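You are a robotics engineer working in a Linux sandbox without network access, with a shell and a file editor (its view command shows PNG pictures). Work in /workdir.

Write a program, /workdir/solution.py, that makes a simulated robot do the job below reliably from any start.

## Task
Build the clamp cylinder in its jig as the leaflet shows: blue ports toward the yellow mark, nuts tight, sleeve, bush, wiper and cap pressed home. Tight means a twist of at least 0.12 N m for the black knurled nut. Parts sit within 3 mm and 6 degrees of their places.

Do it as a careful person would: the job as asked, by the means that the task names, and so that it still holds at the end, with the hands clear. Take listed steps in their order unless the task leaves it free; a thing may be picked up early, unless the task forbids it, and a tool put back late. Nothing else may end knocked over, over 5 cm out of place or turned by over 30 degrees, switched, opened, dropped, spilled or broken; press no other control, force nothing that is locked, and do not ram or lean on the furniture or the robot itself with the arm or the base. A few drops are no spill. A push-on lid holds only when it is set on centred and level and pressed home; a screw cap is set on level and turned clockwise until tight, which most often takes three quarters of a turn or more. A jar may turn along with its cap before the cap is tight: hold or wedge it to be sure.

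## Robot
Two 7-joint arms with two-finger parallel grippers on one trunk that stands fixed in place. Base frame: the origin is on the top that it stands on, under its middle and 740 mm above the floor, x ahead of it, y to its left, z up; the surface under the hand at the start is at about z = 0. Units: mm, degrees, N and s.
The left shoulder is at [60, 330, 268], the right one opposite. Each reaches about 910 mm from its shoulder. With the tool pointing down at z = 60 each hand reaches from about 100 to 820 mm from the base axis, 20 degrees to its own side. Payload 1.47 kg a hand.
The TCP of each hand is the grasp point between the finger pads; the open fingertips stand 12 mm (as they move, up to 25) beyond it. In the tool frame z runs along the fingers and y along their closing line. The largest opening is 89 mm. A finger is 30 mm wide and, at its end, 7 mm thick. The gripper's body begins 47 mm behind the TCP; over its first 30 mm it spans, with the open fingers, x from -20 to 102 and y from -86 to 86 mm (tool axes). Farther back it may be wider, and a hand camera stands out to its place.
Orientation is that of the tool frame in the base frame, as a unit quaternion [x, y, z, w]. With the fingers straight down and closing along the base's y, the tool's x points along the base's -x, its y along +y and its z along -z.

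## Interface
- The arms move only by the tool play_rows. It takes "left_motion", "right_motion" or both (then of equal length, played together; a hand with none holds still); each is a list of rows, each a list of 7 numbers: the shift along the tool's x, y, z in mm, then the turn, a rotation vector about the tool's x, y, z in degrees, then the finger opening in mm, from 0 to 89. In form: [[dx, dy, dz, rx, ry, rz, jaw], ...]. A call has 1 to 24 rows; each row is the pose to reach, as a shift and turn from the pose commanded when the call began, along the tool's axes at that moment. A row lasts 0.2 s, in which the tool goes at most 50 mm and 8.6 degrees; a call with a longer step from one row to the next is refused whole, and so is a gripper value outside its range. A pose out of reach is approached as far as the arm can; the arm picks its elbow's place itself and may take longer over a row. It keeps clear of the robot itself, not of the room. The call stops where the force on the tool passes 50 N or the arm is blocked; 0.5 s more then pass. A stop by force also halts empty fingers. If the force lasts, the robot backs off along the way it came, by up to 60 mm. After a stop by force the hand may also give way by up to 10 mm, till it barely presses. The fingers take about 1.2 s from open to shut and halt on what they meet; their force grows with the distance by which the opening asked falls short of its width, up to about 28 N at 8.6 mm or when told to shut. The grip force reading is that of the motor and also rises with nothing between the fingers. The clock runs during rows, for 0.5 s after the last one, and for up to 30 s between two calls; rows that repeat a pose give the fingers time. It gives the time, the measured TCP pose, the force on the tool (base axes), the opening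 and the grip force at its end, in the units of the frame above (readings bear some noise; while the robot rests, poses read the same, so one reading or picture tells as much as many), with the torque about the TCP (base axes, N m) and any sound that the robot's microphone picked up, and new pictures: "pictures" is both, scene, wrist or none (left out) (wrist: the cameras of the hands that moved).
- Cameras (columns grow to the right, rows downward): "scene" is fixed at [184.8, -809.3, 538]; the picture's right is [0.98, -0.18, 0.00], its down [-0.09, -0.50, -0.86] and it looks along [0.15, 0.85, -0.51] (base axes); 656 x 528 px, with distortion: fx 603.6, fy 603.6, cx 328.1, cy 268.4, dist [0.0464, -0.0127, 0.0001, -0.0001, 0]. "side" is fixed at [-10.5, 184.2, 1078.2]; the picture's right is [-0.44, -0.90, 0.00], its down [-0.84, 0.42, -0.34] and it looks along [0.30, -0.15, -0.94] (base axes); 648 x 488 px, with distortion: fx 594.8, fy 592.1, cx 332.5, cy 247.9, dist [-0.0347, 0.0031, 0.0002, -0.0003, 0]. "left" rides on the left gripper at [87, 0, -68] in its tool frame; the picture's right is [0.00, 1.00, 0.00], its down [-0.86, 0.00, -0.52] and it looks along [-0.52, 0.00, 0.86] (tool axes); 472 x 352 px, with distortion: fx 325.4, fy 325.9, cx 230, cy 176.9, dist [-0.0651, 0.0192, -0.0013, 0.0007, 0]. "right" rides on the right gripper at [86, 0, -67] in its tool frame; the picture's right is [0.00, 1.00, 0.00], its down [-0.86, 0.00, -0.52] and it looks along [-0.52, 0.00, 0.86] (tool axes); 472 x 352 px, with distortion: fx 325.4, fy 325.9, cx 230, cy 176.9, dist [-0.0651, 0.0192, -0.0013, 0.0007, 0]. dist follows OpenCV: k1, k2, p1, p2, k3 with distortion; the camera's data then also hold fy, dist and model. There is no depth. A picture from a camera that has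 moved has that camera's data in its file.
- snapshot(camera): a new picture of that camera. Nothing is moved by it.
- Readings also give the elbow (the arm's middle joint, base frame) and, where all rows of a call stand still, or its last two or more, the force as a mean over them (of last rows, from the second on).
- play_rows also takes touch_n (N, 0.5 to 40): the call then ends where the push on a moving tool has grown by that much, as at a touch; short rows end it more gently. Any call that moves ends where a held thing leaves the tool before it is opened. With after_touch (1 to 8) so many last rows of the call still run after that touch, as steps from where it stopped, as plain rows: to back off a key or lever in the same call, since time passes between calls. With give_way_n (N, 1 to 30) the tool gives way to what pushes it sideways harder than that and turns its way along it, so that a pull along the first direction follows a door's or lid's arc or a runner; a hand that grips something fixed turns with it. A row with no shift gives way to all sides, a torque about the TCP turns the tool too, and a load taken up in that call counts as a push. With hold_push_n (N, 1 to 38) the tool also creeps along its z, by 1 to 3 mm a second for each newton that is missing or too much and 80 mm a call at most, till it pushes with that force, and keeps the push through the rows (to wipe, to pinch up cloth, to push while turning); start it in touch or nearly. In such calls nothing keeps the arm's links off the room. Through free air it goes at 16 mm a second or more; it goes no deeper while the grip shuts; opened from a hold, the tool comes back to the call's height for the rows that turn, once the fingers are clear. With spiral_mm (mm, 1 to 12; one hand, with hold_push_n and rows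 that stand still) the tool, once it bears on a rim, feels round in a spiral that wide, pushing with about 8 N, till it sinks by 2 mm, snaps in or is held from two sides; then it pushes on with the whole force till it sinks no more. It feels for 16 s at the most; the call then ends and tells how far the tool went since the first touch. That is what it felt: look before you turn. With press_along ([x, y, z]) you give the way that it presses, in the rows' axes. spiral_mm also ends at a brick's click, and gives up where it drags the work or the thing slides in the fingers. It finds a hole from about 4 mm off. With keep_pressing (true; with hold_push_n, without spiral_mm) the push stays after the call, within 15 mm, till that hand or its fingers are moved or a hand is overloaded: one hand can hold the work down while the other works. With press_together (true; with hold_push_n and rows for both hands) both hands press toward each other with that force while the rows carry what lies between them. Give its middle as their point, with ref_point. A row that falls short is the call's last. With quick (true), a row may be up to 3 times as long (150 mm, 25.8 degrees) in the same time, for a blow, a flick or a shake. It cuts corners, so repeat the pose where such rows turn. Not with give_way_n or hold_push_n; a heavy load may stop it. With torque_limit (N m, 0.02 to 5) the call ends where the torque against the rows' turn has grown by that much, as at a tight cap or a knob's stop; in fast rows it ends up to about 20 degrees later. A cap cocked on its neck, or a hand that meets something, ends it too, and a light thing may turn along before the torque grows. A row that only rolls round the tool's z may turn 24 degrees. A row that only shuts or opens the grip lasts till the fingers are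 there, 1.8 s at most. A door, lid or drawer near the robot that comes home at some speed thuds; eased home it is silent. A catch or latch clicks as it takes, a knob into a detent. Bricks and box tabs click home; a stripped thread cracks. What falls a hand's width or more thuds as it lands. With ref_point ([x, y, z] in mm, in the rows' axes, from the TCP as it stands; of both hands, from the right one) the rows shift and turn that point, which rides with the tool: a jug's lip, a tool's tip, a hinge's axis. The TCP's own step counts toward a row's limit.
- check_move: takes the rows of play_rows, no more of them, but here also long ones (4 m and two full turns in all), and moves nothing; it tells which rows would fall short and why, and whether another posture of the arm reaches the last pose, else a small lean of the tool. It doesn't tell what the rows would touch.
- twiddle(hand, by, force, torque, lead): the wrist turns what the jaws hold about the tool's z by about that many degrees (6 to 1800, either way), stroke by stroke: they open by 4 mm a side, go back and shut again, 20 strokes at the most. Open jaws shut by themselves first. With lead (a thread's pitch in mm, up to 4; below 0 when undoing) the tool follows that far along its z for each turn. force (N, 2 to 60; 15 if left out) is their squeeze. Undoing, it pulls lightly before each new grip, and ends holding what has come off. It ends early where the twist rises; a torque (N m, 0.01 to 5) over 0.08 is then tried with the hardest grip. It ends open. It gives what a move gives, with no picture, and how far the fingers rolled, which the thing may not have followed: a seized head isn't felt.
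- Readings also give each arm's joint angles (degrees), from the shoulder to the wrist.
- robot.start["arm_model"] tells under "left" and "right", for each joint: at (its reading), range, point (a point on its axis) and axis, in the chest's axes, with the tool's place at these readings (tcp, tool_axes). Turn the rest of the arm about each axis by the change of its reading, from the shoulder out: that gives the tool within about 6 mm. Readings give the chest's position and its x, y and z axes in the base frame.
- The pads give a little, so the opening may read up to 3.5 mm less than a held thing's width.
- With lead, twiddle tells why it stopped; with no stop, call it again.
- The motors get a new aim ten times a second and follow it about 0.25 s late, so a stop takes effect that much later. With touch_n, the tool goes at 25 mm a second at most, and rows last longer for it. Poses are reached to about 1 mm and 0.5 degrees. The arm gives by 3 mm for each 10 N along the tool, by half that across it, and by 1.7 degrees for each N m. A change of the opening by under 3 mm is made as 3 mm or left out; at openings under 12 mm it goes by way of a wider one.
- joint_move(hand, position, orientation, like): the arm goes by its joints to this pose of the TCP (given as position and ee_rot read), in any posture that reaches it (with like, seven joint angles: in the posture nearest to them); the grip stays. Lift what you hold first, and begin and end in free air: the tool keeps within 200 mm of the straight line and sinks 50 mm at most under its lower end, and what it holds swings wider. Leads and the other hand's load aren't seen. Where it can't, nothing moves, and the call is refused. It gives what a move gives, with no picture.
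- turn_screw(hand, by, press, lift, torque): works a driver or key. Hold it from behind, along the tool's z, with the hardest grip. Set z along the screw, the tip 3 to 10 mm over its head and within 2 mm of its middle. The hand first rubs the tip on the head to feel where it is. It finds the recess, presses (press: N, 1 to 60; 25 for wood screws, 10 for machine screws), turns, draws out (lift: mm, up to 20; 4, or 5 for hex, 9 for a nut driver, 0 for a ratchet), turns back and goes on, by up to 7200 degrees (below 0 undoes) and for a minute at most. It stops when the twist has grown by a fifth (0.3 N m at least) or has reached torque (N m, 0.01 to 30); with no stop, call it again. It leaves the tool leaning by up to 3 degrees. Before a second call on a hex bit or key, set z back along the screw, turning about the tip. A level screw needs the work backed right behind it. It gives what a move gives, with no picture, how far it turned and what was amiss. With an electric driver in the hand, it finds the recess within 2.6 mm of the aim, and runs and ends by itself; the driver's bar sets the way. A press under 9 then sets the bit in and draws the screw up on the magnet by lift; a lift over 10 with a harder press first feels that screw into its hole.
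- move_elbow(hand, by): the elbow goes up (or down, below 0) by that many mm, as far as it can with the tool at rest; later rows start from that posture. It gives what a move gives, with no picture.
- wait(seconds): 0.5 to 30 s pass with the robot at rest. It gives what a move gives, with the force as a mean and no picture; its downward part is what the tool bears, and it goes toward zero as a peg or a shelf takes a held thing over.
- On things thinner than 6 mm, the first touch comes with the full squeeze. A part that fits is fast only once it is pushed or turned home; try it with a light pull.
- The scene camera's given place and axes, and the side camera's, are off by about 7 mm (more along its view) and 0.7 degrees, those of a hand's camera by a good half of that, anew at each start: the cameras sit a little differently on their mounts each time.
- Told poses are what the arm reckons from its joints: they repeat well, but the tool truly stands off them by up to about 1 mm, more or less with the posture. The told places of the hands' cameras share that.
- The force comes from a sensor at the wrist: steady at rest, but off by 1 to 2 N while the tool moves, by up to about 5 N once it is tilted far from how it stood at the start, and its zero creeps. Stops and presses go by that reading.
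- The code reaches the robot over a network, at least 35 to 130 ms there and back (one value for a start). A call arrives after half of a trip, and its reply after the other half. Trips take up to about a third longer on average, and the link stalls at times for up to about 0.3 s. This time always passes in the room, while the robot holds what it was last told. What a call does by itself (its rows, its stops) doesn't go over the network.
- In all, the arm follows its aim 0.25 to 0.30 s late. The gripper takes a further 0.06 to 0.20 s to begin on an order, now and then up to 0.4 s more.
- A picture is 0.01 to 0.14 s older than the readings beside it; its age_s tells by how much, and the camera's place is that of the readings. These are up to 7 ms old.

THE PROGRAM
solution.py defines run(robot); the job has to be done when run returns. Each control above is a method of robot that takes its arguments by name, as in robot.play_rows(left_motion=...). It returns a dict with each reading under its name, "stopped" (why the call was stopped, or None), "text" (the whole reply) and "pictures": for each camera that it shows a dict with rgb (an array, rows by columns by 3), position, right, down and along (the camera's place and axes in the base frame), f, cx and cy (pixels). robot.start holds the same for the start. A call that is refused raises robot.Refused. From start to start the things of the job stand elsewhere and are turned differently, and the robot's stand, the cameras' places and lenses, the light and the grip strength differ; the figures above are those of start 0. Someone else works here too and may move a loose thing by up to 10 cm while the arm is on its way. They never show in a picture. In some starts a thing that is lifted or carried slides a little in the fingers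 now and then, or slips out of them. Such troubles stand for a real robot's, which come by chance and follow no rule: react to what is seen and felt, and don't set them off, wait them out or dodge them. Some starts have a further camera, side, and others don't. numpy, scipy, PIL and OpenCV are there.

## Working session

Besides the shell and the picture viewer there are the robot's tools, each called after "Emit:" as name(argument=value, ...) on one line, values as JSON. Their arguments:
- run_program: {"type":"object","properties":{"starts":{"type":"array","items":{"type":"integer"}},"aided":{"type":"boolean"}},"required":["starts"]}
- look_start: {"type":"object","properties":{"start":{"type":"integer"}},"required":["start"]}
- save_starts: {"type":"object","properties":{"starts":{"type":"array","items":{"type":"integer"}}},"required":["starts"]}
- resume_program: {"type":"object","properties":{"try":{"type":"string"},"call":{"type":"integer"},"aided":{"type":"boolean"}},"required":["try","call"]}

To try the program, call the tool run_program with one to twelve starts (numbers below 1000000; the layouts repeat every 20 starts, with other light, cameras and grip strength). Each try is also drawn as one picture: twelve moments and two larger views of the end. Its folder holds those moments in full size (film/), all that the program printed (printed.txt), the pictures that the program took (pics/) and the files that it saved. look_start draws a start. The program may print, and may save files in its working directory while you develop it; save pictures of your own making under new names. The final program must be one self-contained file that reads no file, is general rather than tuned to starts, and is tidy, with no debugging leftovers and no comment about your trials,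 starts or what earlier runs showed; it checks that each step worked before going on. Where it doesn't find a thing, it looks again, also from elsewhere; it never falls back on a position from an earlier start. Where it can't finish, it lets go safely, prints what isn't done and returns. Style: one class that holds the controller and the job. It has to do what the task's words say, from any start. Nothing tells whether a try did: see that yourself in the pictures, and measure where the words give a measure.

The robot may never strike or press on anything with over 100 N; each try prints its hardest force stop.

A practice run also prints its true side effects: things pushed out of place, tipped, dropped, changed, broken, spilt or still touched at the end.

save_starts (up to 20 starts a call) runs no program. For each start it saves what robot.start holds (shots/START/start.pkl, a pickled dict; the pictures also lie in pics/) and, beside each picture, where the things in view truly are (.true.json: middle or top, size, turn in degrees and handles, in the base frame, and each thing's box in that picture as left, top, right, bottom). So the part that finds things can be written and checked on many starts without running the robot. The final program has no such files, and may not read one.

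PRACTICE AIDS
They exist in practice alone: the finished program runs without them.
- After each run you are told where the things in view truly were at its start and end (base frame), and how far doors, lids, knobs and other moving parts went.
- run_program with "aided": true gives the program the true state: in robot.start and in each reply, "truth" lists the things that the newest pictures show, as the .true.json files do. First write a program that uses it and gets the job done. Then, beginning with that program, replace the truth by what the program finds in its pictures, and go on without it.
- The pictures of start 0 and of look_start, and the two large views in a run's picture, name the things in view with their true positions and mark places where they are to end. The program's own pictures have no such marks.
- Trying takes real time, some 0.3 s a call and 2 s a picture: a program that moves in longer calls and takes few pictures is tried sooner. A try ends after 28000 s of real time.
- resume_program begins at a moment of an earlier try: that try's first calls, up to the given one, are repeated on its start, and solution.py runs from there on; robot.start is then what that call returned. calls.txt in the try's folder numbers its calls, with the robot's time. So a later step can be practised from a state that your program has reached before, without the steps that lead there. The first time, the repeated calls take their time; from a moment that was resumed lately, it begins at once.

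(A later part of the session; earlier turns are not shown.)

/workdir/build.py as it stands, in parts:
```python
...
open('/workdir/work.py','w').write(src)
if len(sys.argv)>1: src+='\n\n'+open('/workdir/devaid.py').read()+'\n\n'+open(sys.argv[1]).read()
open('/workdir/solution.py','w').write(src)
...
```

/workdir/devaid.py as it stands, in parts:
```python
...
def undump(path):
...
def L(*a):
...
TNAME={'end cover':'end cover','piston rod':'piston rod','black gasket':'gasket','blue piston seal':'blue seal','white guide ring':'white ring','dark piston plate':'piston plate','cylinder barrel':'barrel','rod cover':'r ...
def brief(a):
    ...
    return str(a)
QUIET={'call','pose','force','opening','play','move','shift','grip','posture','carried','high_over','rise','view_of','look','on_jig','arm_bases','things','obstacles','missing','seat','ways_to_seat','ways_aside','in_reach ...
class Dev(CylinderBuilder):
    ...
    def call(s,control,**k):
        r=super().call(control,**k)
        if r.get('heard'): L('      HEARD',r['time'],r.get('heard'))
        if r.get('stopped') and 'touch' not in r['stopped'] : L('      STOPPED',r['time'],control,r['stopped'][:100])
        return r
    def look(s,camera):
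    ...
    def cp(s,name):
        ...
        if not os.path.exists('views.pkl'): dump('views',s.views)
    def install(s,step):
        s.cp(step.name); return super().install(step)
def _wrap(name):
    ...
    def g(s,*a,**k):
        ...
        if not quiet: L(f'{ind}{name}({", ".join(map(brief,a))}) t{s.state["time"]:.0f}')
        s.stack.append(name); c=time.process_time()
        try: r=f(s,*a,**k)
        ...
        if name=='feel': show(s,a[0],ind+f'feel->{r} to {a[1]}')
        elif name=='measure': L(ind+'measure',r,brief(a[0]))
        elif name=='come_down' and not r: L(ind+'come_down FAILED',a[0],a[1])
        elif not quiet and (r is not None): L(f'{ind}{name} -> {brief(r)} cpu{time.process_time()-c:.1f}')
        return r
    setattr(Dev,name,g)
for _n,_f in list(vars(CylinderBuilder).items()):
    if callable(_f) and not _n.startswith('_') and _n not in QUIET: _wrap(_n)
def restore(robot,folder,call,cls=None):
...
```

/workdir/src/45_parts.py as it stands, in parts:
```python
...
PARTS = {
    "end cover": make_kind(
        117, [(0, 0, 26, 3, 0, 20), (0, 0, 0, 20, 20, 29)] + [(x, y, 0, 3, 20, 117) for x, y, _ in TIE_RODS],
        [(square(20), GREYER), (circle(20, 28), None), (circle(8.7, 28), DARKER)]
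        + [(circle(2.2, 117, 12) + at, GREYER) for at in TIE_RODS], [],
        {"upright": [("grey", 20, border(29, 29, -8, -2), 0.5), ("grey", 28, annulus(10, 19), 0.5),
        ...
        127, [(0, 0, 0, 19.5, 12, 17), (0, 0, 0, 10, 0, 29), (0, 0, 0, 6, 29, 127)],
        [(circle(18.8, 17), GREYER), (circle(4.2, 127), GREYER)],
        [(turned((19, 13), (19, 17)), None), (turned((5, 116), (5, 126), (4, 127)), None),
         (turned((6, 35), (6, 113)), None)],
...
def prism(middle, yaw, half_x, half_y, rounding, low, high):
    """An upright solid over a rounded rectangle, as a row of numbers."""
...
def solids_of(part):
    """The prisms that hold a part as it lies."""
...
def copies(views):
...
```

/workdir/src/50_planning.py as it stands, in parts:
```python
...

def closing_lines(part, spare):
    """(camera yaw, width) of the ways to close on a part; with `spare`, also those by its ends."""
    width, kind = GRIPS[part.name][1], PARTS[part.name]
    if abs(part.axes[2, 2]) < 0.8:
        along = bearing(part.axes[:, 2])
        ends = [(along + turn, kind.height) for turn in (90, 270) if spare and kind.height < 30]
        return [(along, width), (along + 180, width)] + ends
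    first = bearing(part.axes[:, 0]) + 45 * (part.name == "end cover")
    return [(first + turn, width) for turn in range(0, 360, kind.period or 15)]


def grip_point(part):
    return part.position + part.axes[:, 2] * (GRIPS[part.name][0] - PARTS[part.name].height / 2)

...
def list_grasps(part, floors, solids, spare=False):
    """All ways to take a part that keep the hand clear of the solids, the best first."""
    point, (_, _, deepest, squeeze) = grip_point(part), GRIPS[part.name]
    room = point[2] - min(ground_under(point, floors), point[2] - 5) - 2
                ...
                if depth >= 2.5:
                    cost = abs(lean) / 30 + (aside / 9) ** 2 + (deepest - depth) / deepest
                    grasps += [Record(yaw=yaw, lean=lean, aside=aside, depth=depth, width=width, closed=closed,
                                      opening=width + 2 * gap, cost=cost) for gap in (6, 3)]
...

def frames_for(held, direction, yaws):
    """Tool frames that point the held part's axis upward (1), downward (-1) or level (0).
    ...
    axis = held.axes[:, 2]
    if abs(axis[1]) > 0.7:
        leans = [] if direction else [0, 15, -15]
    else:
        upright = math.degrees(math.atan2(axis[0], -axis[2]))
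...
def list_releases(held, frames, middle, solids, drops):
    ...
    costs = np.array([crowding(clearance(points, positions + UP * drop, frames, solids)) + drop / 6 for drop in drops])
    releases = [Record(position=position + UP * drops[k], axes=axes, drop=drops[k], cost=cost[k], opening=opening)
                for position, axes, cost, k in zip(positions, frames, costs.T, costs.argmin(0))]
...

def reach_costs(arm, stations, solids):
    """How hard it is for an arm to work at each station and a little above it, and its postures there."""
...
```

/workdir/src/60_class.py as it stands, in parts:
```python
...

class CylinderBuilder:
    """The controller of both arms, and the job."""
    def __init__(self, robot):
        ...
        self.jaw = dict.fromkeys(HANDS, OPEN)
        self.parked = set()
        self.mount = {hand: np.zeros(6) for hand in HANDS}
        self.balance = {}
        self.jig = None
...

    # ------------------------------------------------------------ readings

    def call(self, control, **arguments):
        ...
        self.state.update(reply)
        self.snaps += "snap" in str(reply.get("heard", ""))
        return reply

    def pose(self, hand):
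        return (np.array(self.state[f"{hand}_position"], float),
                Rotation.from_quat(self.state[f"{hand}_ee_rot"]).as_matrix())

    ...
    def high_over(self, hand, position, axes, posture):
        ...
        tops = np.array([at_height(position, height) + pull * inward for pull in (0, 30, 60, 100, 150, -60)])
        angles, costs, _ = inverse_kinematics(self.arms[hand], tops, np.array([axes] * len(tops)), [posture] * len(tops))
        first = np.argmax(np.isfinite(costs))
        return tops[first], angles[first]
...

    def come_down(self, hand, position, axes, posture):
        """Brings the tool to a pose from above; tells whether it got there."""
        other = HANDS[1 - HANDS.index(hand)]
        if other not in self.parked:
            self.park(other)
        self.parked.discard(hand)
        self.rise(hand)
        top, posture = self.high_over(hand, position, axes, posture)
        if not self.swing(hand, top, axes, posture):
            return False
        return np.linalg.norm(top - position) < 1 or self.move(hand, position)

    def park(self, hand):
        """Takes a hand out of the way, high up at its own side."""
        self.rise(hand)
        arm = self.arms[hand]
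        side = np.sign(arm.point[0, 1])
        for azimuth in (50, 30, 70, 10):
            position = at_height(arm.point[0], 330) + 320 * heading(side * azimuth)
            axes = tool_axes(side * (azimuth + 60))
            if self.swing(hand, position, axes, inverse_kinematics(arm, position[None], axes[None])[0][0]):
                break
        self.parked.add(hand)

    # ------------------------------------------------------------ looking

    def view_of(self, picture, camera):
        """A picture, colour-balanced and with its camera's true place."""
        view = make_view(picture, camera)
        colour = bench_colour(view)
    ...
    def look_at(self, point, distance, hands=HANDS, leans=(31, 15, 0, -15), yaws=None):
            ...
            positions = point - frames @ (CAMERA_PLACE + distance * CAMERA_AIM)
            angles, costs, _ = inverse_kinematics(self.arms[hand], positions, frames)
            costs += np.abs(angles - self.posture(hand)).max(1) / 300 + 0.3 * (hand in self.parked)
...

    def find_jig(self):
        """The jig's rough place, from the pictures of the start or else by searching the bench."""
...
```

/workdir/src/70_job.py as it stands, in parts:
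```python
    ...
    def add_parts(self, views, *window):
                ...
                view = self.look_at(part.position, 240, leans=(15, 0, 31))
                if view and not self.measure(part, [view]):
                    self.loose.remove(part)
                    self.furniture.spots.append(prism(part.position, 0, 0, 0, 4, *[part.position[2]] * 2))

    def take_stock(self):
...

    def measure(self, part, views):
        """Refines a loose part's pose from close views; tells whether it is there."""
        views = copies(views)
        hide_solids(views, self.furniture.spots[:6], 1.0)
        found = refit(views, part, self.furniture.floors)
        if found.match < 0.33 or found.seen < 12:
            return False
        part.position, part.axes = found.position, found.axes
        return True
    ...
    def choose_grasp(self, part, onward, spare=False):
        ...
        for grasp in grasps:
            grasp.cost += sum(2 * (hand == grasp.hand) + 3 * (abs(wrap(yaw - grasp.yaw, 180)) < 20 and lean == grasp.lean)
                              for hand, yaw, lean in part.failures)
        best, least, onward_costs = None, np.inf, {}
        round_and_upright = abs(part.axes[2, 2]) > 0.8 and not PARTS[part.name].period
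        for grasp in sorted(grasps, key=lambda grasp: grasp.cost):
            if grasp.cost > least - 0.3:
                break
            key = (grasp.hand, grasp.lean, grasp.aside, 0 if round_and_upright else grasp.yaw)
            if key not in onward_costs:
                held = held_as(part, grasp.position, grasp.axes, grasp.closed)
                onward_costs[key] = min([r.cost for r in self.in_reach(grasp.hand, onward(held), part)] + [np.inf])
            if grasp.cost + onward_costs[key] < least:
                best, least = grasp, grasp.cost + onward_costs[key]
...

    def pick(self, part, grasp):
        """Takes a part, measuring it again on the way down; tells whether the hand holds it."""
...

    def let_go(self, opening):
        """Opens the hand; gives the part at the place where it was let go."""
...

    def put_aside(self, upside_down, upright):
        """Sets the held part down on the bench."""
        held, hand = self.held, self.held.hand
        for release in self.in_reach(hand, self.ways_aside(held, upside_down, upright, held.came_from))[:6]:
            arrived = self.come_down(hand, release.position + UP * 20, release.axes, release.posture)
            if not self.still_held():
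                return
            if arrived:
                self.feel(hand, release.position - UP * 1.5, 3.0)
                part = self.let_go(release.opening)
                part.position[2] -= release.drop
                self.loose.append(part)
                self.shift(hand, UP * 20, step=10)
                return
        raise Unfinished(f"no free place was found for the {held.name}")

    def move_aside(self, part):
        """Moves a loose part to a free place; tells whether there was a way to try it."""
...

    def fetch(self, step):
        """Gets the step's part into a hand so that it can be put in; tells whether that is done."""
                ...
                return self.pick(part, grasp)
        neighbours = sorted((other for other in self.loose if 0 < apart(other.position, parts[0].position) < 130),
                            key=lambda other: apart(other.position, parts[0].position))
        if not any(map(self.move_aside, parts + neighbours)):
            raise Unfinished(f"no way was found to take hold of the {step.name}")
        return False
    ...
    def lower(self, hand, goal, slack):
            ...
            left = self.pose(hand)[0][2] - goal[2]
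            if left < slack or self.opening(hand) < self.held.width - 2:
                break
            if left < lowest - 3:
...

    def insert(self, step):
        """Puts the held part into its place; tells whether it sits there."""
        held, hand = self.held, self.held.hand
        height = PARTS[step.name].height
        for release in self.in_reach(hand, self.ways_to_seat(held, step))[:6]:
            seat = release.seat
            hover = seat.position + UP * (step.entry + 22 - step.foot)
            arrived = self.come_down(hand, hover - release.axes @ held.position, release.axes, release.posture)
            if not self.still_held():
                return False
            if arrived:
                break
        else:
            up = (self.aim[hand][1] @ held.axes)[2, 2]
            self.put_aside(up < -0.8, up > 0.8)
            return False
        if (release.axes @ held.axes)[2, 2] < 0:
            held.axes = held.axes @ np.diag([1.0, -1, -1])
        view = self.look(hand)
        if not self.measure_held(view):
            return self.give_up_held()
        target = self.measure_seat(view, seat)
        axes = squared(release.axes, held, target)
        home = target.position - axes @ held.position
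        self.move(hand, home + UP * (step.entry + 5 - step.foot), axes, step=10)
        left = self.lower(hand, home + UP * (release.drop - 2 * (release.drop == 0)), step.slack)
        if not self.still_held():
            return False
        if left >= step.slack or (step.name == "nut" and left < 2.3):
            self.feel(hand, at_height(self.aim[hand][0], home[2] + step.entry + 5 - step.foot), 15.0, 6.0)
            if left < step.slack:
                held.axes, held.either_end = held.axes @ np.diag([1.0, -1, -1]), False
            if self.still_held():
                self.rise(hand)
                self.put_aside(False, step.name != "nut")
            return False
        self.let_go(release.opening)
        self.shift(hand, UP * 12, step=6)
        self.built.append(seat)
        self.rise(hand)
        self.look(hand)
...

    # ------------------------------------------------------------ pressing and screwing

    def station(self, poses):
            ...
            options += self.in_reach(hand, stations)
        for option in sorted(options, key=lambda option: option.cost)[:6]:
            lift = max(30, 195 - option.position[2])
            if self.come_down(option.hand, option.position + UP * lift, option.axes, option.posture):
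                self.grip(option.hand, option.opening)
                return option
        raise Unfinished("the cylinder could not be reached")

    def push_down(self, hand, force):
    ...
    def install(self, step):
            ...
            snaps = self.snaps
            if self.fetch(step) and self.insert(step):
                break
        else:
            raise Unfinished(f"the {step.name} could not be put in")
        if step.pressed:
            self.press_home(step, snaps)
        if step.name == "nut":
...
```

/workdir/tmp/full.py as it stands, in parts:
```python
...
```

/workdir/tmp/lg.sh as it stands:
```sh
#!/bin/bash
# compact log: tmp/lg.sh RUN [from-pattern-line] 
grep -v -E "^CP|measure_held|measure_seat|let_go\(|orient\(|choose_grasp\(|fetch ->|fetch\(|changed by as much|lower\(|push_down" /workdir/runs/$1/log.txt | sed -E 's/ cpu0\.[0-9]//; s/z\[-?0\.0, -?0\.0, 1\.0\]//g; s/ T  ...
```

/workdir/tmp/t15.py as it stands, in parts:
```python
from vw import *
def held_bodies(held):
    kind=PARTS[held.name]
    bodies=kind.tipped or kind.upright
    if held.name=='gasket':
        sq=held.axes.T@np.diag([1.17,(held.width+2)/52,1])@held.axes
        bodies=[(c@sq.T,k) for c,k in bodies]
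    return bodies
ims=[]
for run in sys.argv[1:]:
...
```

View /workdir/tmp/a.png

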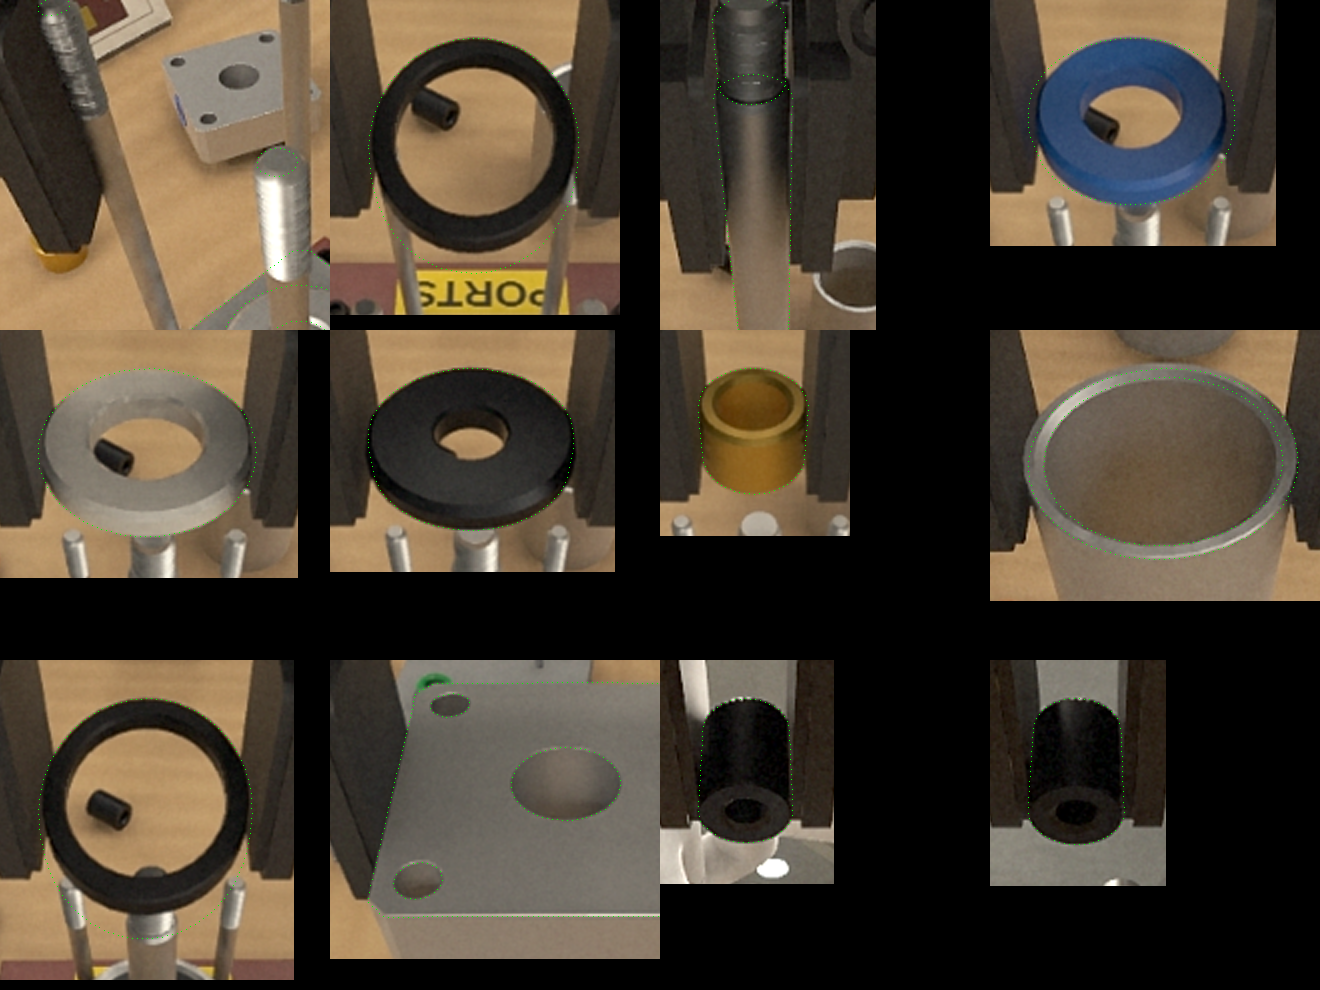

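```bash
cd /workdir && cat > tmp/ed.py <<'EOF'
def sub(path,*pairs):
    p='/workdir/src/'+path; s=open(p).read()
    for a,b in zip(pairs[::2],pairs[1::2]):
        assert s.count(a)==1,(s.count(a),a[:80])
        s=s.replace(a,b)
    open(p,'w').write(s)
def block(path,start,end,new):
    """replace from start marker up to (not incl.) end marker"""
    p='/workdir/src/'+path; s=open(p).read()
    assert s.count(start)==1,(s.count(start),start)
    i=s.index(start); j=len(s) if end is None else s.index(end,i+len(start))
    open(p,'w').write(s[:i]+new+s[j:])
EOF
cd tmp && python3 - <<'EOF'
from ed import *
block('50_planning.py','def closing_lines(','def grip_point','''def closing_lines(part, spare):
    """(camera yaw, width) of the ways to close on a part; with `spare`, also rough ones askew."""
    width, kind = GRIPS[part.name][1], PARTS[part.name]
    if abs(part.axes[2, 2]) < 0.8:
        turns = range(0, 360, 15 if spare and kind.height < 30 else 180)
        return [(bearing(part.axes[:, 2]) + turn, round(np.abs(heading(turn)) @ [width, kind.height, 0]))
                for turn in turns]
    first = bearing(part.axes[:, 0]) + 45 * (part.name == "end cover")
    return [(first + turn, width) for turn in range(0, 360, kind.period or 15)]


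''')
sub('50_planning.py',
'''                    cost = abs(lean) / 30 + (aside / 9) ** 2 + (deepest - depth) / deepest
''','''                    cost = abs(lean) / 30 + (aside / 9) ** 2 + (deepest - depth) / deepest + (width - usual) / 3
''',
'''(_, _, deepest, squeeze) = grip_point''','''(_, usual, deepest, squeeze) = grip_point''',
'''    if abs(axis[1]) > 0.7:
        leans = [] if direction else [0, 15, -15]
''','''    if abs(axis[1]) > (0.2 if direction else 0.95):
        leans = [] if direction else [0, 15, -15]
''',
'''    releases = [Record(position=position + UP * drops[k]''','''    costs += 1.5 * np.maximum(-frames[:, 2, 0] - 0.5, 0)  # the camera had better not hang low
    releases = [Record(position=position + UP * drops[k]''')
block('50_planning.py','def reach_costs(','# ------','''HAND_CORNERS = np.vstack([box((-15, 15), (-50, 50), [20]), box((-20, 20), (-85, 85), (-40, -90)),
                          box((-60, 115), (-20, 20), (-65, -120)), box((-36, 36), (-55, 55), [-150])])


def postures_for(arm, positions, frames, seeds=None):
    """Joint angles for each pose, their cost (inf where the robot is in its own way) and the joints' places."""
    angles, costs, joints = inverse_kinematics(arm, positions, frames, seeds)
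    hand = HAND_CORNERS @ frames.transpose(0, 2, 1) + positions[:, None]
    wrist = np.concatenate([joints[:, 5:], joints[:, 6:] - 97 * frames[:, None, :, 2]], 1)
    columns = arm.point[0, :2], arm.point[0, :2] * [1, -1]
    for points, column, least in ((hand, columns[0], 80), (wrist, columns[0], 172),
                                  (hand, columns[1], 135), (wrist, columns[1], 205)):
        spare = np.linalg.norm(points[..., :2] - column, axis=2).min(1) - least
        costs = np.where(spare < 0, np.inf, costs + np.maximum(30 - spare, 0) / 15)
    stretch = np.linalg.norm(joints[:, 5] - joints[:, 1], axis=1)
    return angles, costs + np.maximum(stretch - 580, 0) / 40 + np.maximum(-30 - angles[:, 5], 0) / 15, joints


def reach_costs(arm, stations, solids):
    """How hard it is for an arm to work at each station and a little above it, and its postures there."""
    positions, frames = np.array([s.position for s in stations]), np.array([s.axes for s in stations])
    angles, costs, joints = postures_for(arm, positions, frames)
    costs = np.maximum(costs, postures_for(arm, positions + UP * 70, frames, angles)[1])
    links = np.concatenate([joints[:, 3:-1] + share * np.diff(joints[:, 3:], axis=1) for share in (0, 0.3, 0.6)], 1)
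    gaps = np.maximum(distances(links, solids), links[..., 2:] - np.array(solids)[:, 7]).min((1, 2))
    return np.where(gaps < 62, np.inf, costs), angles


''')
sub('60_class.py',
'''class CylinderBuilder:''','''class Lost(Exception):
    """The part has left the fingers."""


class CylinderBuilder:''',
'''        self.parked = set()
''','''        self.parked = set()
        self.refused = {hand: np.zeros((0, 7)) for hand in HANDS}  # postures that an arm did not get to
''',
'''        self.snaps += "snap" in str(reply.get("heard", ""))
''','''        self.snaps += "snap" in str(reply.get("heard", ""))
        held = self.held
        if held and ("left the tool" in str(reply["stopped"]) or self.opening(held.hand) < held.width - 4):
            self.aim[held.hand] = self.pose(held.hand)
            raise Lost
''',
'''        angles, costs, _ = inverse_kinematics(self.arms[hand], tops, np.array([axes] * len(tops)), [posture] * len(tops))
''','''        angles, costs, _ = postures_for(self.arms[hand], tops, np.array([axes] * len(tops)), [posture] * len(tops))
''')
block('60_class.py','    def come_down(','    def park(','''    def come_down(self, hand, position, axes, posture):
        """Brings the tool to a pose from above; tells whether it got there."""
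        other = HANDS[1 - HANDS.index(hand)]
        if other not in self.parked:
            self.park(other)
        self.parked.discard(hand)
        self.rise(hand)
        top, high_posture = self.high_over(hand, position, axes, posture)
        if self.swing(hand, top, axes, high_posture) and (np.linalg.norm(top - position) < 1
                                                          or self.move(hand, position)):
            return True
        self.refused[hand] = np.vstack([self.refused[hand], posture])
        return False

    def doubt(self, hand, posture):
        """An extra cost for a posture like those that the arm did not get to."""
        return 4 * ramp(np.abs(self.refused[hand] - posture).max(1), 60, 15).sum()

    def go_over(self, options, height):
        """Brings a hand to `height(option)` over the best option that it gets to; gives that one, or None."""
        options = list(options)
        for _ in range(min(len(options), 6)):
            option = min(options, key=lambda option: option.cost + self.doubt(option.hand, option.posture))
            options.remove(option)
            if self.come_down(option.hand, option.position + UP * height(option), option.axes, option.posture):
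                return option
        return None

''')
block('60_class.py','            angles, costs, _ = inverse_kinematics(self.arms[hand], positions, frames)','    def find_jig','''            angles, costs, _ = postures_for(self.arms[hand], positions, frames)
            costs += np.abs(angles - self.posture(hand)).max(1) / 300 + 0.3 * (hand in self.parked)
            costs[clearance(gripper_points(OPEN), positions, frames, self.obstacles(), 30) < 25] = np.inf
            costs += [abs(lean - leans[0]) / 40 for _, lean in turns]
            options += [Record(hand=hand, cost=cost, position=position, axes=axes, posture=posture)
                        for cost, position, axes, posture in zip(costs, positions, frames, angles) if np.isfinite(cost)]
        option = self.go_over(options, lambda _: 0)
        if option is None:
            return None
        if self.jaw[option.hand] < OPEN:
            self.grip(option.hand, OPEN)
        return self.look(option.hand)

''')
sub('45_parts.py','''        [(circle(18.8, 17), GREYER), (circle(4.2, 127), GREYER)],
''','''        [(circle(18.8, 17), GREYER), (circle(4.2, 127), GREYER)],
''')
# ---- job
sub('70_job.py',
'''            grasp.cost += sum(2 * (hand == grasp.hand) + 3 * (abs(wrap(yaw - grasp.yaw, 180)) < 20 and lean == grasp.lean)
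                              for hand, yaw, lean in part.failures)
''','''            grasp.cost += self.doubt(grasp.hand, grasp.posture)
            grasp.cost += sum(0.7 * (hand == grasp.hand) + 3 * (abs(wrap(yaw - grasp.yaw)) < 20 and lean == grasp.lean)
                              for hand, yaw, lean in part.failures)
''',
'''            if grasp.cost > least - 0.3:
                break
''','''            if best and grasp.cost > least - min(onward_costs.values()) + 1:
                break
''',
'''                onward_costs[key] = min([r.cost for r in self.in_reach(grasp.hand, onward(held), part)] + [np.inf])
''','''                onward_costs[key] = min([release.cost + self.doubt(grasp.hand, release.posture)
                                         for release in self.in_reach(grasp.hand, onward(held), part)] + [np.inf])
''')
block('70_job.py','    def pick(self','    def let_go(','''    def lose_sight_of(self, part):
        """Looks for a part that isn't where it was."""
        self.loose.remove(part)
        self.search(part.position, lambda: not self.missing()[part.name])
        for other in self.loose:
            if other.name == part.name and apart(other.position, part.position) < 8:
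                other.failures = part.failures

    def pick(self, part, grasp):
        """Takes a part, measuring it again on the way down; tells whether the hand holds it."""
        hand, point = grasp.hand, grip_point(part)
        near = max(40, max(solid[7] for solid in solids_of(part)) + 20 - point[2] + grasp.depth)
        lengthwise = 0 if abs(part.axes[2, 2]) > 0.8 else 2
        planned_yaw = grasp.yaw - bearing(part.axes[:, lengthwise])
        part.failures.append((hand, grasp.yaw, grasp.lean))
        for height in (near + 55, near):
            position, axes = grasp_pose(part, grasp)
            if height > near and grasp.lean < -20:
                view = self.look_at(point, 220, [hand], (0, -15, 15))
            elif height > near or grasp.lean < -20:
                if not self.come_down(hand, position + UP * height, axes, grasp.posture):
                    return False
                view = self.look(hand)
            else:
                self.jaw[hand] = grasp.opening
                self.move(hand, position + UP * height, axes, step=20)
                view = self.look(hand)
            if view and not self.measure(part, view, grasp.lean < -20 and height == near):
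                self.lose_sight_of(part)
                return False
            yaw, grasp.yaw = grasp.yaw, planned_yaw + bearing(part.axes[:, lengthwise])
            if apart(grip_point(part), point) > 6 or abs(wrap(grasp.yaw - yaw)) > 20:
                part.failures.pop()
                return False
        position, axes = grasp_pose(part, grasp)
        self.grip(hand, grasp.opening)
        self.move(hand, position + UP * 25, axes, step=10)
        self.feel(hand, position, 5.0)
        if np.linalg.norm(self.pose(hand)[0] - position) > 2.5:
            return False
        _, width, _, squeeze = GRIPS[part.name]
        self.grip(hand, squeeze)
        self.move(hand)
        if not (squeeze - 1 if part.name == "gasket" else width - 6) < self.opening(hand) < grasp.width + 2.5:
            self.grip(hand, grasp.opening + 6)
            return False
        self.held = held_as(part, *self.pose(hand), self.opening(hand))
        self.held.position[1] = 0
        self.held.hand, self.held.oriented, self.held.came_from = hand, part.oriented, part.position
        self.loose.remove(part)
        self.look(hand)
        self.shift(hand, UP * 15, step=8)
        return True

    def find_lost(self):
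        """Looks for the part that has left the fingers, first right below them."""
        held, self.held = self.held, None
        self.search(self.pose(held.hand)[0], lambda: not self.missing()[held.name])

''')
block('70_job.py','    def put_aside(','    def move_aside(','''    def put_aside(self, upside_down, upright):
        """Sets the held part down on the bench."""
        held, hand = self.held, self.held.hand
        options = self.in_reach(hand, self.ways_aside(held, upside_down, upright, held.came_from))
        release = self.go_over(options, lambda _: 20)
        if release is None:
            raise Unfinished(f"no free place was found for the {held.name}")
        self.feel(hand, release.position - UP * 1.5, 3.0)
        part = self.let_go(release.opening)
        part.position[2] -= release.drop
        self.loose.append(part)
        self.shift(hand, UP * 20, step=10)

''')
block('70_job.py','    def move_aside(','    def fetch(','''    def grasp_to_move(self, part):
        lie = part.axes[2, 2] < -0.8, part.axes[2, 2] > 0.8
        return self.choose_grasp(part, lambda held: self.ways_aside(held, *lie, part.position, part), spare=True)

    def move_aside(self, part):
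        """Moves a loose part to a free place; tells whether there was a way to try it."""
        grasp = self.grasp_to_move(part)
        try:
            if grasp and self.pick(part, grasp):
                self.put_aside(part.axes[2, 2] < -0.8, part.axes[2, 2] > 0.8)
        except Lost:
            self.find_lost()
        return grasp is not None

    def free_up(self, part):
        """Moves a neighbour that keeps the hand off a part; tells whether there was one."""
        for other in sorted(self.loose, key=lambda other: apart(other.position, part.position)):
            if other is not part and apart(other.position, part.position) < 150:
                self.loose.remove(other)
                helps = self.grasp_to_move(part)
                self.loose.append(other)
                if helps and self.move_aside(other):
                    return True
        return False

    def shielded(self, part):
        """Whether the cylinder would cover a loose part, or leave no easy way to take it."""
        if distances(self.jig.middle, solids_of(part)).min() < 62:
            return True
        if part.name == "end cover" or apart(part.position, self.jig.middle) > 200:
            return False
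        fixed = self.furniture.floors + self.furniture.solids + self.arm_bases()
        grasps = list_grasps(part, self.furniture.floors, fixed + [prism(self.jig.middle, self.jig.yaw, 29, 29, 2, 0, 159)])
        return not any(option.cost < 3 for hand in HANDS for option in self.in_reach(hand, grasps[:150], part))

    def clear_jig(self):
        """Takes away the parts that lie on the jig or so near that the cylinder would shield them."""
        judged = {}
        for _ in range(24):
            judged.update({part: self.shielded(part) for part in self.loose if part not in judged})
            in_the_way = sorted((part for part in self.loose if judged[part] and len(part.failures) < 4),
                                key=lambda part: (len(part.failures), -part.position[2]))
            if not any(map(self.move_aside, in_the_way)) and not any(map(self.free_up, in_the_way)):
                break
        if any(distances(self.jig.middle, solids_of(part)).min() < 43 for part in self.loose):
            raise Unfinished("the jig could not be cleared")

''')
sub('70_job.py',
'''        neighbours = sorted((other for other in self.loose if 0 < apart(other.position, parts[0].position) < 130),
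                            key=lambda other: apart(other.position, parts[0].position))
        if not any(map(self.move_aside, parts + neighbours)):
''','''        if not any(map(self.move_aside, parts)) and not any(map(self.free_up, parts)):
''',
'''    def measure(self, part, views):
        """Refines a loose part's pose from close views; tells whether it is there."""
        views = copies(views)
        hide_solids(views, self.furniture.spots[:6], 1.0)
        found = refit(views, part, self.furniture.floors)
        if found.match < 0.33 or found.seen < 12:
            return False
''','''    def measure(self, part, view, may_be_hidden=False):
        """Refines a loose part's pose from a close view; tells whether it is there."""
        views = copies([view])
        hide_solids(views, self.furniture.spots[:6], 1.0)
        found = refit(views, part, self.furniture.floors)
        self.last_fit = found
        if found.match < 0.3 or found.seen < 12:
            return may_be_hidden
''',
'''not self.measure(part, [view]):
                    self.loose.remove(part)
                    self.furn''','''not self.measure(part, view):
                    self.loose.remove(part)
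                    self.furn''',
'''            if view and not self.measure(part, [view]):
                self.loose.remove(part)
                return
''','''            if view and not self.measure(part, view):
                self.lose_sight_of(part)
                return
''',
'''            if left < slack or self.opening(hand) < self.held.width - 2:
''','''            if left < slack:
''')
block('70_job.py','    def insert(self','    # ------------------------------------------------------------ pressing','''    def insert(self, step):
        """Puts the held part into its place; tells whether it sits there."""
        held, hand = self.held, self.held.hand
        rise = step.entry - step.foot
        release = self.go_over(self.in_reach(hand, self.ways_to_seat(held, step)), lambda way: rise + 22 - way.drop)
        if release is None:
            up = (self.aim[hand][1] @ held.axes)[2, 2]
            self.put_aside(up < -0.8, up > 0.8)
            return False
        if (release.axes @ held.axes)[2, 2] < 0:
            held.axes = held.axes @ np.diag([1.0, -1, -1])
        self.measure_held(self.look(hand))
        seat = release.seat
        axes = squared(release.axes, held, seat)
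        home = seat.position + self.jig_by[hand] - self.jig.middle - axes @ held.position
        self.move(hand, home + UP * (rise + 5), axes, step=10)
        left = self.lower(hand, home + UP * (release.drop - 2 * (release.drop == 0)), step.slack)
        if left >= step.slack or (step.name == "nut" and left < 2.3):
            self.feel(hand, at_height(self.aim[hand][0], home[2] + rise + 5), 15.0, 6.0)
            if left < step.slack:
                held.axes, held.either_end = held.axes @ np.diag([1.0, -1, -1]), False
            self.put_aside(False, step.name != "nut")
            return False
        self.let_go(release.opening)
        self.shift(hand, UP * 12, step=6)
        self.built.append(seat)
        if step.name != "nut":
            self.inspect(hand, seat)
        return True

    def measure_held(self, view):
        held = self.held
        found = fit([in_tool_frame(view)], held_bodies(held), held.position, held.axes, (2, 0.5, 2, 0.5, 3, 0.5), (14, 7, 3, 2))
        self.last_fit = found
        if found.match < 0.2:
            raise Lost

    def inspect(self, hand, seat):
        """A picture of a part in the cylinder."""
        self.rise(hand)
        if self.aim[hand][1][2, 2] < -0.95:
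            return self.look(hand)
        return self.look_at(seat.position, 260, leans=(0, 15, -15))

''')
sub('70_job.py',
'''        for option in sorted(options, key=lambda option: option.cost)[:6]:
            lift = max(30, 195 - option.position[2])
            if self.come_down(option.hand, option.position + UP * lift, option.axes, option.posture):
                self.grip(option.hand, option.opening)
                return option
        raise Unfinished("the cylinder could not be reached")
''','''        option = self.go_over(options, lambda option: max(30, 195 - option.position[2]))
        if option is None:
            raise Unfinished("the cylinder could not be reached")
        self.grip(option.hand, option.opening)
        return option
''',
'''            if self.fetch(step) and self.insert(step):
                break
''','''            try:
                if self.fetch(step) and self.insert(step):
                    break
            except Lost:
                self.find_lost()
''')
sub('50_planning.py','''def frames_for(''','''def held_bodies(held):
    """The outlines of a part in the fingers, which squeeze a gasket oval."""
    kind = PARTS[held.name]
    stretch = np.diag([1.1, (held.width + 2) / 52, 1]) if held.name == "gasket" else np.eye(3)
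    return [(corners @ held.axes.T @ stretch @ held.axes, contrast) for corners, contrast in kind.tipped or kind.upright]


def frames_for(''')
EOF
cd .. && python3 - <<'EOF'
s=open('devaid.py').read()
s=s.replace("""        elif name=='measure': L(ind+'measure',r,brief(a[0]))""","""        elif name=='measure':
            T=[t for t in (a[1].truth or []) if TNAME.get(t['name'])==a[0].name]; e=min([a[0].position-t['centre'] for t in T]+[np.full(3,99.)],key=np.linalg.norm)
            L(ind+'measure',r,brief(a[0]),f'm{s.last_fit.match:.2f} n{s.last_fit.seen} err',e)
        elif name=='measure_held':
            h=s.held; v=a[0]; F=s.last_fit; T=[t for t in v.truth or [] if TNAME.get(t['name'])==h.name]
            t=min(T,key=lambda t:np.linalg.norm(t['centre']-v.tool[0]),default=None)
            L(ind+f'HELD {h.name} m{F.match:.2f} fit',F.position-s.nom[0],'pitch',Rotation.from_matrix(F.axes@s.nom[1].T).as_rotvec(degrees=True)[1].round(1),'true',t and (v.tool[1].T@(t['centre']-v.tool[0])-s.nom[0]),t and t['tilt'])""")
s=s.replace("""        s.stack.append(name); c=time""","""        if name=='measure_held': s.nom=s.held.position.copy(),s.held.axes.copy()
        s.stack.append(name); c=time""")
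s=s.replace("'still_held','build','roll'}","'still_held','build','roll','doubt','go_over','grasp_to_move','shielded'}")
s=s.replace("""        r=super().call(control,**k)
        if r.get('heard')""","""        try: r=super().call(control,**k)
        except Lost:
            L('      LOST',s.state['time'],control,s.state['stopped'],s.held.name,s.pose(s.held.hand)[0],s.opening(s.held.hand),s.state.get('heard')); raise
        if r.get('heard')""")
s=s.replace("if r.get('stopped') and 'touch' not in r['stopped'] :","if r.get('stopped') and 'as much as was asked' not in r['stopped'] :")
s=s.replace("""    def install(s,step):""","""    def clear_jig(s):
        s.cp('clear'); return super().clear_jig()
    def install(s,step):""")
open('devaid.py','w').write(s)
s=open('tmp/lg.sh').read().replace('measure_held|measure_seat|','measure_held|')
open('tmp/lg.sh','w').write(s)
EOF
python3 build.py tmp/full.py
cat > tmp/t16.py <<'EOF'
# offline plan check over all layouts
from off import *
def make(s):
    d=sv(s); F,parts=undump(f'/workdir/data/inv{s}.pkl')
    b=load('040_start10',36); b.arms=d['arms']; b.jig=d['jig']; b.jig_by=d['jig_by']; b.furniture=F; b.loose=parts; b.built=[]; b.refused={h:np.zeros((0,7)) for h in HANDS}
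    b.views=d['views']; plan=Plan(b.views,(100,-600),(700,600),5.0); b.bare=plan.points[ndimage.uniform_filter(plan.layer("wood",0),9)>0.9]
    for p in parts: p.either_end,p.oriented,p.failures=p.name in('nut','sleeve'),False,[]
    return b
def run(s):
    b=make(s); out=f'{s}'; t0=time.time()
    def G(g): return 'NONE' if g is None else f'{g.hand[0]}{g.lean}/{g.aside}/w{g.width}/c{g.cost:.1f}'
    def aside(p):
        g=b.grasp_to_move(p)
        if g is None: return 'STUCK'
        lie=p.axes[2,2]<-0.8,p.axes[2,2]>0.8; h=held_as(p,g.position,g.axes,g.closed)
        r=b.in_reach(g.hand,b.ways_aside(h,*lie,p.position,p),p)[0]; p.position=r.position+r.axes@h.position-UP*r.drop; p.axes=r.axes@h.axes
        return G(g)
    for p in [p for p in b.loose if b.shielded(p)]: out+=f' | clear {p.name} {aside(p)}'
    for step in STEPS:
        ps=[p for p in b.loose if p.name==step.name]
        if not ps: continue
        p=ps[0]; o=''
        if p.name=='nut': p.either_end=False
        for k in range(2):
            g=b.choose_grasp(p,lambda h:b.ways_to_seat(h,step,p))
            if g: break
            o+=' aside '+aside(p)
        r=b.in_reach(g.hand,b.ways_to_seat(held_as(p,g.position,g.axes,g.closed),step,p),p)[0] if g else None
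        if o or g.cost>1.5 or g.lean or r.cost-r.drop/6>2.5: out+=f' | {p.name}{o} {G(g)}'+(f'>{math.degrees(math.asin(np.clip(r.axes[2,0],-1,1))):.0f}/d{r.drop}/c{r.cost-r.drop/6:.1f}' if r else '')
        b.loose.remove(p)
        if r: b.built.append(r.seat)
    return out+f' ({time.time()-t0:.0f}s)'
if __name__=='__main__':
    from multiprocessing import Pool
    cv2.setNumThreads(1)
    with Pool(2) as P:
        for o in P.imap(run,[int(a) for a in sys.argv[1:]] or range(20,40)): print(o,flush=True)
EOF
cd tmp && OMP_NUM_THREADS=1 OPENBLAS_NUM_THREADS=1 timeout 570 python3 t16.py
```

```text
2013 lines
20 | piston rod aside l30/-6/w12/c2.4 l0/0/w12/c0.0>90/d0/c0.7 | blue seal l0/0/w39/c1.5>-0/d46/c0.5 | white ring aside l-15/10/w39/c2.3 aside STUCK NONE | sleeve r-30/10/w20/c7.5>-30/d50/c0.5 | nut aside STUCK aside STUCK NONE | nut r-30/10/w16/c3.8>59/d2/c6.5 | nut l0/6/w16/c1.9>-90/d2/c1.0 | cap l-15/0/w16/c0.8>-15/d0/c1.8 (43s)
21 | clear nut l-30/10/w16/c3.0 | blue seal l0/0/w39/c2.9>-0/d46/c0.4 | white ring aside l-30/10/w39/c2.2 aside STUCK NONE | rod cover l-40/0/w58/c1.9>-40/d0/c1.3 (44s)
22 | clear cap r0/-6/w16/c0.4 | sleeve r-30/6/w20/c1.9>-30/d42/c1.6 | nut r-40/10/w16/c5.0>49/d2/c0.9 | bush r-30/6/w26/c2.3>-30/d16/c0.0 (43s)
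23 | end cover l-30/0/w68/c1.1>-30/d0/c0.2 | gasket l0/0/w52/c0.2>0/d34/c2.8 | piston rod r-15/0/w12/c0.8>-15/d0/c0.2 | white ring aside l-30/10/w39/c2.4 aside STUCK NONE | gasket aside r50/-10/w52/c6.7 aside STUCK NONE | nut l0/-6/w16/c1.7>90/d2/c0.5 | nut aside l0/-6/w20/c2.0 l0/6/w16/c0.6>-90/d2/c1.0 | bush r-40/6/w26/c2.0>-40/d14/c0.9 | wiper l-15/6/w23/c1.1>-15/d6/c0.3 | cap aside STUCK aside STUCK NONE (50s)
24 | clear nut l0/-6/w23/c3.1 | blue seal aside l-30/10/w39/c2.6 aside STUCK NONE | white ring aside l-30/10/w39/c2.4 aside STUCK NONE | nut r-30/10/w16/c3.4>-30/d2/c0.1 | wiper l-15/6/w23/c1.1>-15/d6/c0.3 (44s)
25 | clear nut r0/6/w16/c0.5 | gasket aside r-15/10/w52/c6.6 aside STUCK NONE | blue seal aside l-15/10/w39/c2.2 aside STUCK NONE | white ring aside l-30/10/w39/c2.6 aside STUCK NONE | nut aside l0/0/w20/c1.4 l0/-6/w16/c0.7>90/d2/c0.4 | nut aside l0/10/w20/c2.9 l0/-6/w16/c0.7>90/d2/c0.7 (67s)
26 | clear nut r0/0/w16/c0.5 | end cover l-40/0/w68/c2.9>-40/d0/c0.2 | nut l-40/10/w16/c3.4>50/d2/c3.1 (36s)
27 | clear nut l0/0/w20/c1.8 | bush l-30/6/w26/c1.8>-30/d16/c0.0 (32s)
28 | clear piston rod l-30/0/w12/c1.0 | clear nut l0/0/w16/c1.2 | gasket aside r50/-10/w52/c6.6 aside STUCK NONE | blue seal aside l-15/10/w39/c2.4 aside STUCK NONE | white ring aside l-30/10/w39/c2.7 aside STUCK NONE (60s)
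29 | clear nut r0/0/w16/c0.1 | end cover l-15/0/w68/c0.8>-15/d0/c0.1 | piston rod l-15/0/w12/c0.6>-15/d0/c0.1 | nut aside r-15/0/w20/c2.7 l0/6/w16/c0.6>-90/d2/c1.0 | nut aside r-30/10/w16/c3.0 l0/-6/w16/c0.7>90/d2/c1.0 (45s)
30 | nut r-40/10/w16/c2.8>50/d2/c2.0 | nut r0/-10/w16/c2.7>89/d2/c0.8 | cap r-30/6/w16/c1.9>-30/d0/c1.8 (36s)
31 | nut r-40/10/w16/c4.7>50/d2/c1.5 | cap r-30/6/w16/c1.8>-30/d0/c1.8 (37s)
32 | clear cap l0/0/w16/c0.0 | clear nut r0/-6/w20/c2.0 | blue seal r0/0/w39/c2.2>0/d44/c0.4 | barrel aside r-30/0/w47/c1.2 l0/0/w47/c0.0>0/d8/c0.4 | nut r-30/6/w16/c2.3>60/d2/c1.6 | bush r-30/6/w26/c1.4>-30/d16/c0.0 (55s)
33 | blue seal aside l-30/10/w39/c2.3 aside STUCK NONE | white ring aside l-30/10/w39/c2.5 aside STUCK NONE | nut l50/-10/w16/c5.3>-40/d2/c1.1 (53s)
34 | clear bush l-30/0/w26/c1.2 | clear nut l-30/10/w20/c5.1 | clear nut STUCK | clear nut r0/6/w16/c2.2 | end cover l-40/-6/w68/c3.5>-40/d0/c0.3 | blue seal aside l-15/10/w39/c2.0 aside STUCK NONE | white ring aside l-15/10/w39/c2.5 aside STUCK NONE | nut aside STUCK aside STUCK NONE (64s)
35 | piston rod l-40/0/w12/c1.3>-40/d0/c0.4 | nut r0/-6/w16/c3.0>88/d2/c1.8 | cap l15/0/w16/c0.7>15/d0/c1.8 (40s)
36 | sleeve r-15/6/w20/c1.6>-15/d52/c0.4 | nut l0/-6/w16/c1.8>90/d2/c0.5 (39s)
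37 | white ring aside l-15/10/w39/c2.1 aside STUCK NONE | nut l0/-6/w16/c3.2>88/d2/c0.4 | nut aside r0/0/w16/c1.8 l0/-6/w16/c0.6>90/d2/c0.5 | nut aside l0/6/w25/c3.8 l0/6/w16/c0.6>-90/d2/c1.0 | bush l-40/10/w26/c3.2>-40/d14/c0.2 (40s)
38 | clear nut l0/-6/w20/c2.4 | rod cover l15/0/w58/c0.8>15/d0/c0.5 | nut aside STUCK aside STUCK NONE | wiper r50/-10/w23/c5.2>50/d4/c0.4 (46s)
39 | clear cap STUCK | white ring aside l-15/10/w39/c2.9 aside STUCK NONE | nut l0/-6/w16/c1.7>90/d2/c0.4 | nut l30/-10/w16/c4.2>-61/d2/c2.7 | cap aside STUCK aside STUCK NONE (38s)
```

```bash
cd /workdir/tmp && cat > t17.py <<'EOF'
from t16 import *
ims=[]
for s,name in ((20,'white ring'),(23,'gasket'),(20,'nut'),(34,'nut'),(38,'nut'),(23,'cap'),(39,'cap')):
    b=make(s)
    for p in [p for p in b.loose if p.name==name]:
        G=list_grasps(p,b.furniture.floors,b.obstacles(p),True)
        R=[b.in_reach(h,G[:300],p) for h in HANDS]
        best=min([r.cost for rr in R for r in rr]+[99])
        if best>2 or name!='nut':
            print(s,brief(p),len(G),[brief(g) for g in G[:1]],[len(r) for r in R],round(best,1))
            if best>5 or name=='white ring': ims.append(lab(topmap(b,p.position,75,2.2,p.position[2])[0],f'{s} {name}'))
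save(ims,4)
EOF
python3 t17.py
```

```text
20 white ring@[269.5  391.29  29.17] z[0.0, -0.0, 1.0] 920 ['grasp( yaw-0 lean0 aside0 d5.5 o51 c0.0)'] [79, 12] 0.9
23 gasket@[269.56 550.11  27.66] z[0.0, -0.0, 1.0] 638 ['grasp( yaw0 lean0 aside0 d7.5 o64 c0.0)'] [291, 0] 0.2
23 gasket@[250.16 468.34  29.23] z[0.0, 0.0, 1.0] 790 ['grasp( yaw0 lean0 aside0 d7.5 o64 c0.0)'] [97, 0] 1.0
20 nut@[ 197.59 -315.3     6.63] z[0.8, 0.6, 0.0] 89 ['grasp( yaw217 lean0 aside0 d4.6 o22 c1.2)'] [0, 0] 99
20 nut@[ 219.24 -350.56    7.06] z[1.0, 0.05, 0.02] 450 ['grasp( yaw183 lean0 aside0 d5.1 o22 c1.1)'] [0, 2] 3.8
34 nut@[198.71 249.29   7.69] z[0.98, 0.22, -0.0] 91 ['grasp( yaw102 lean-15 aside6 d3.5 o32 c2.7)'] [30, 6] 5.1
34 nut@[287.28 144.33  18.06] z[-0.65, 0.76, 0.02] 0 [] [0, 0] 99
34 nut@[317.7  141.96  19.17] z[0.0, -0.0, 1.0] 17 ['grasp( yaw0 lean0 aside-6 d6.5 o22 c2.1)'] [10, 13] 2.2
38 nut@[609.3   60.22  17.56] z[0.26, 0.97, -0.01] 326 ['grasp( yaw165 lean0 aside-6 d5.6 o32 c2.4)'] [270, 270] 2.4
38 nut@[797.34  77.99   8.8 ] z[0.99, -0.16, -0.01] 157 ['grasp( yaw81 lean0 aside6 d6.5 o32 c1.8)'] [0, 0] 99
23 cap@[  87.23 -235.95    9.83] z[0.0, 0.0, 1.0] 97 ['grasp( yaw255 lean-15 aside0 d5.0 o28 c0.7)'] [0, 0] 99
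39 cap@[354.86 203.05  17.33] z[-0.66, 0.75, 0.0] 0 [] [0, 0] 99
```

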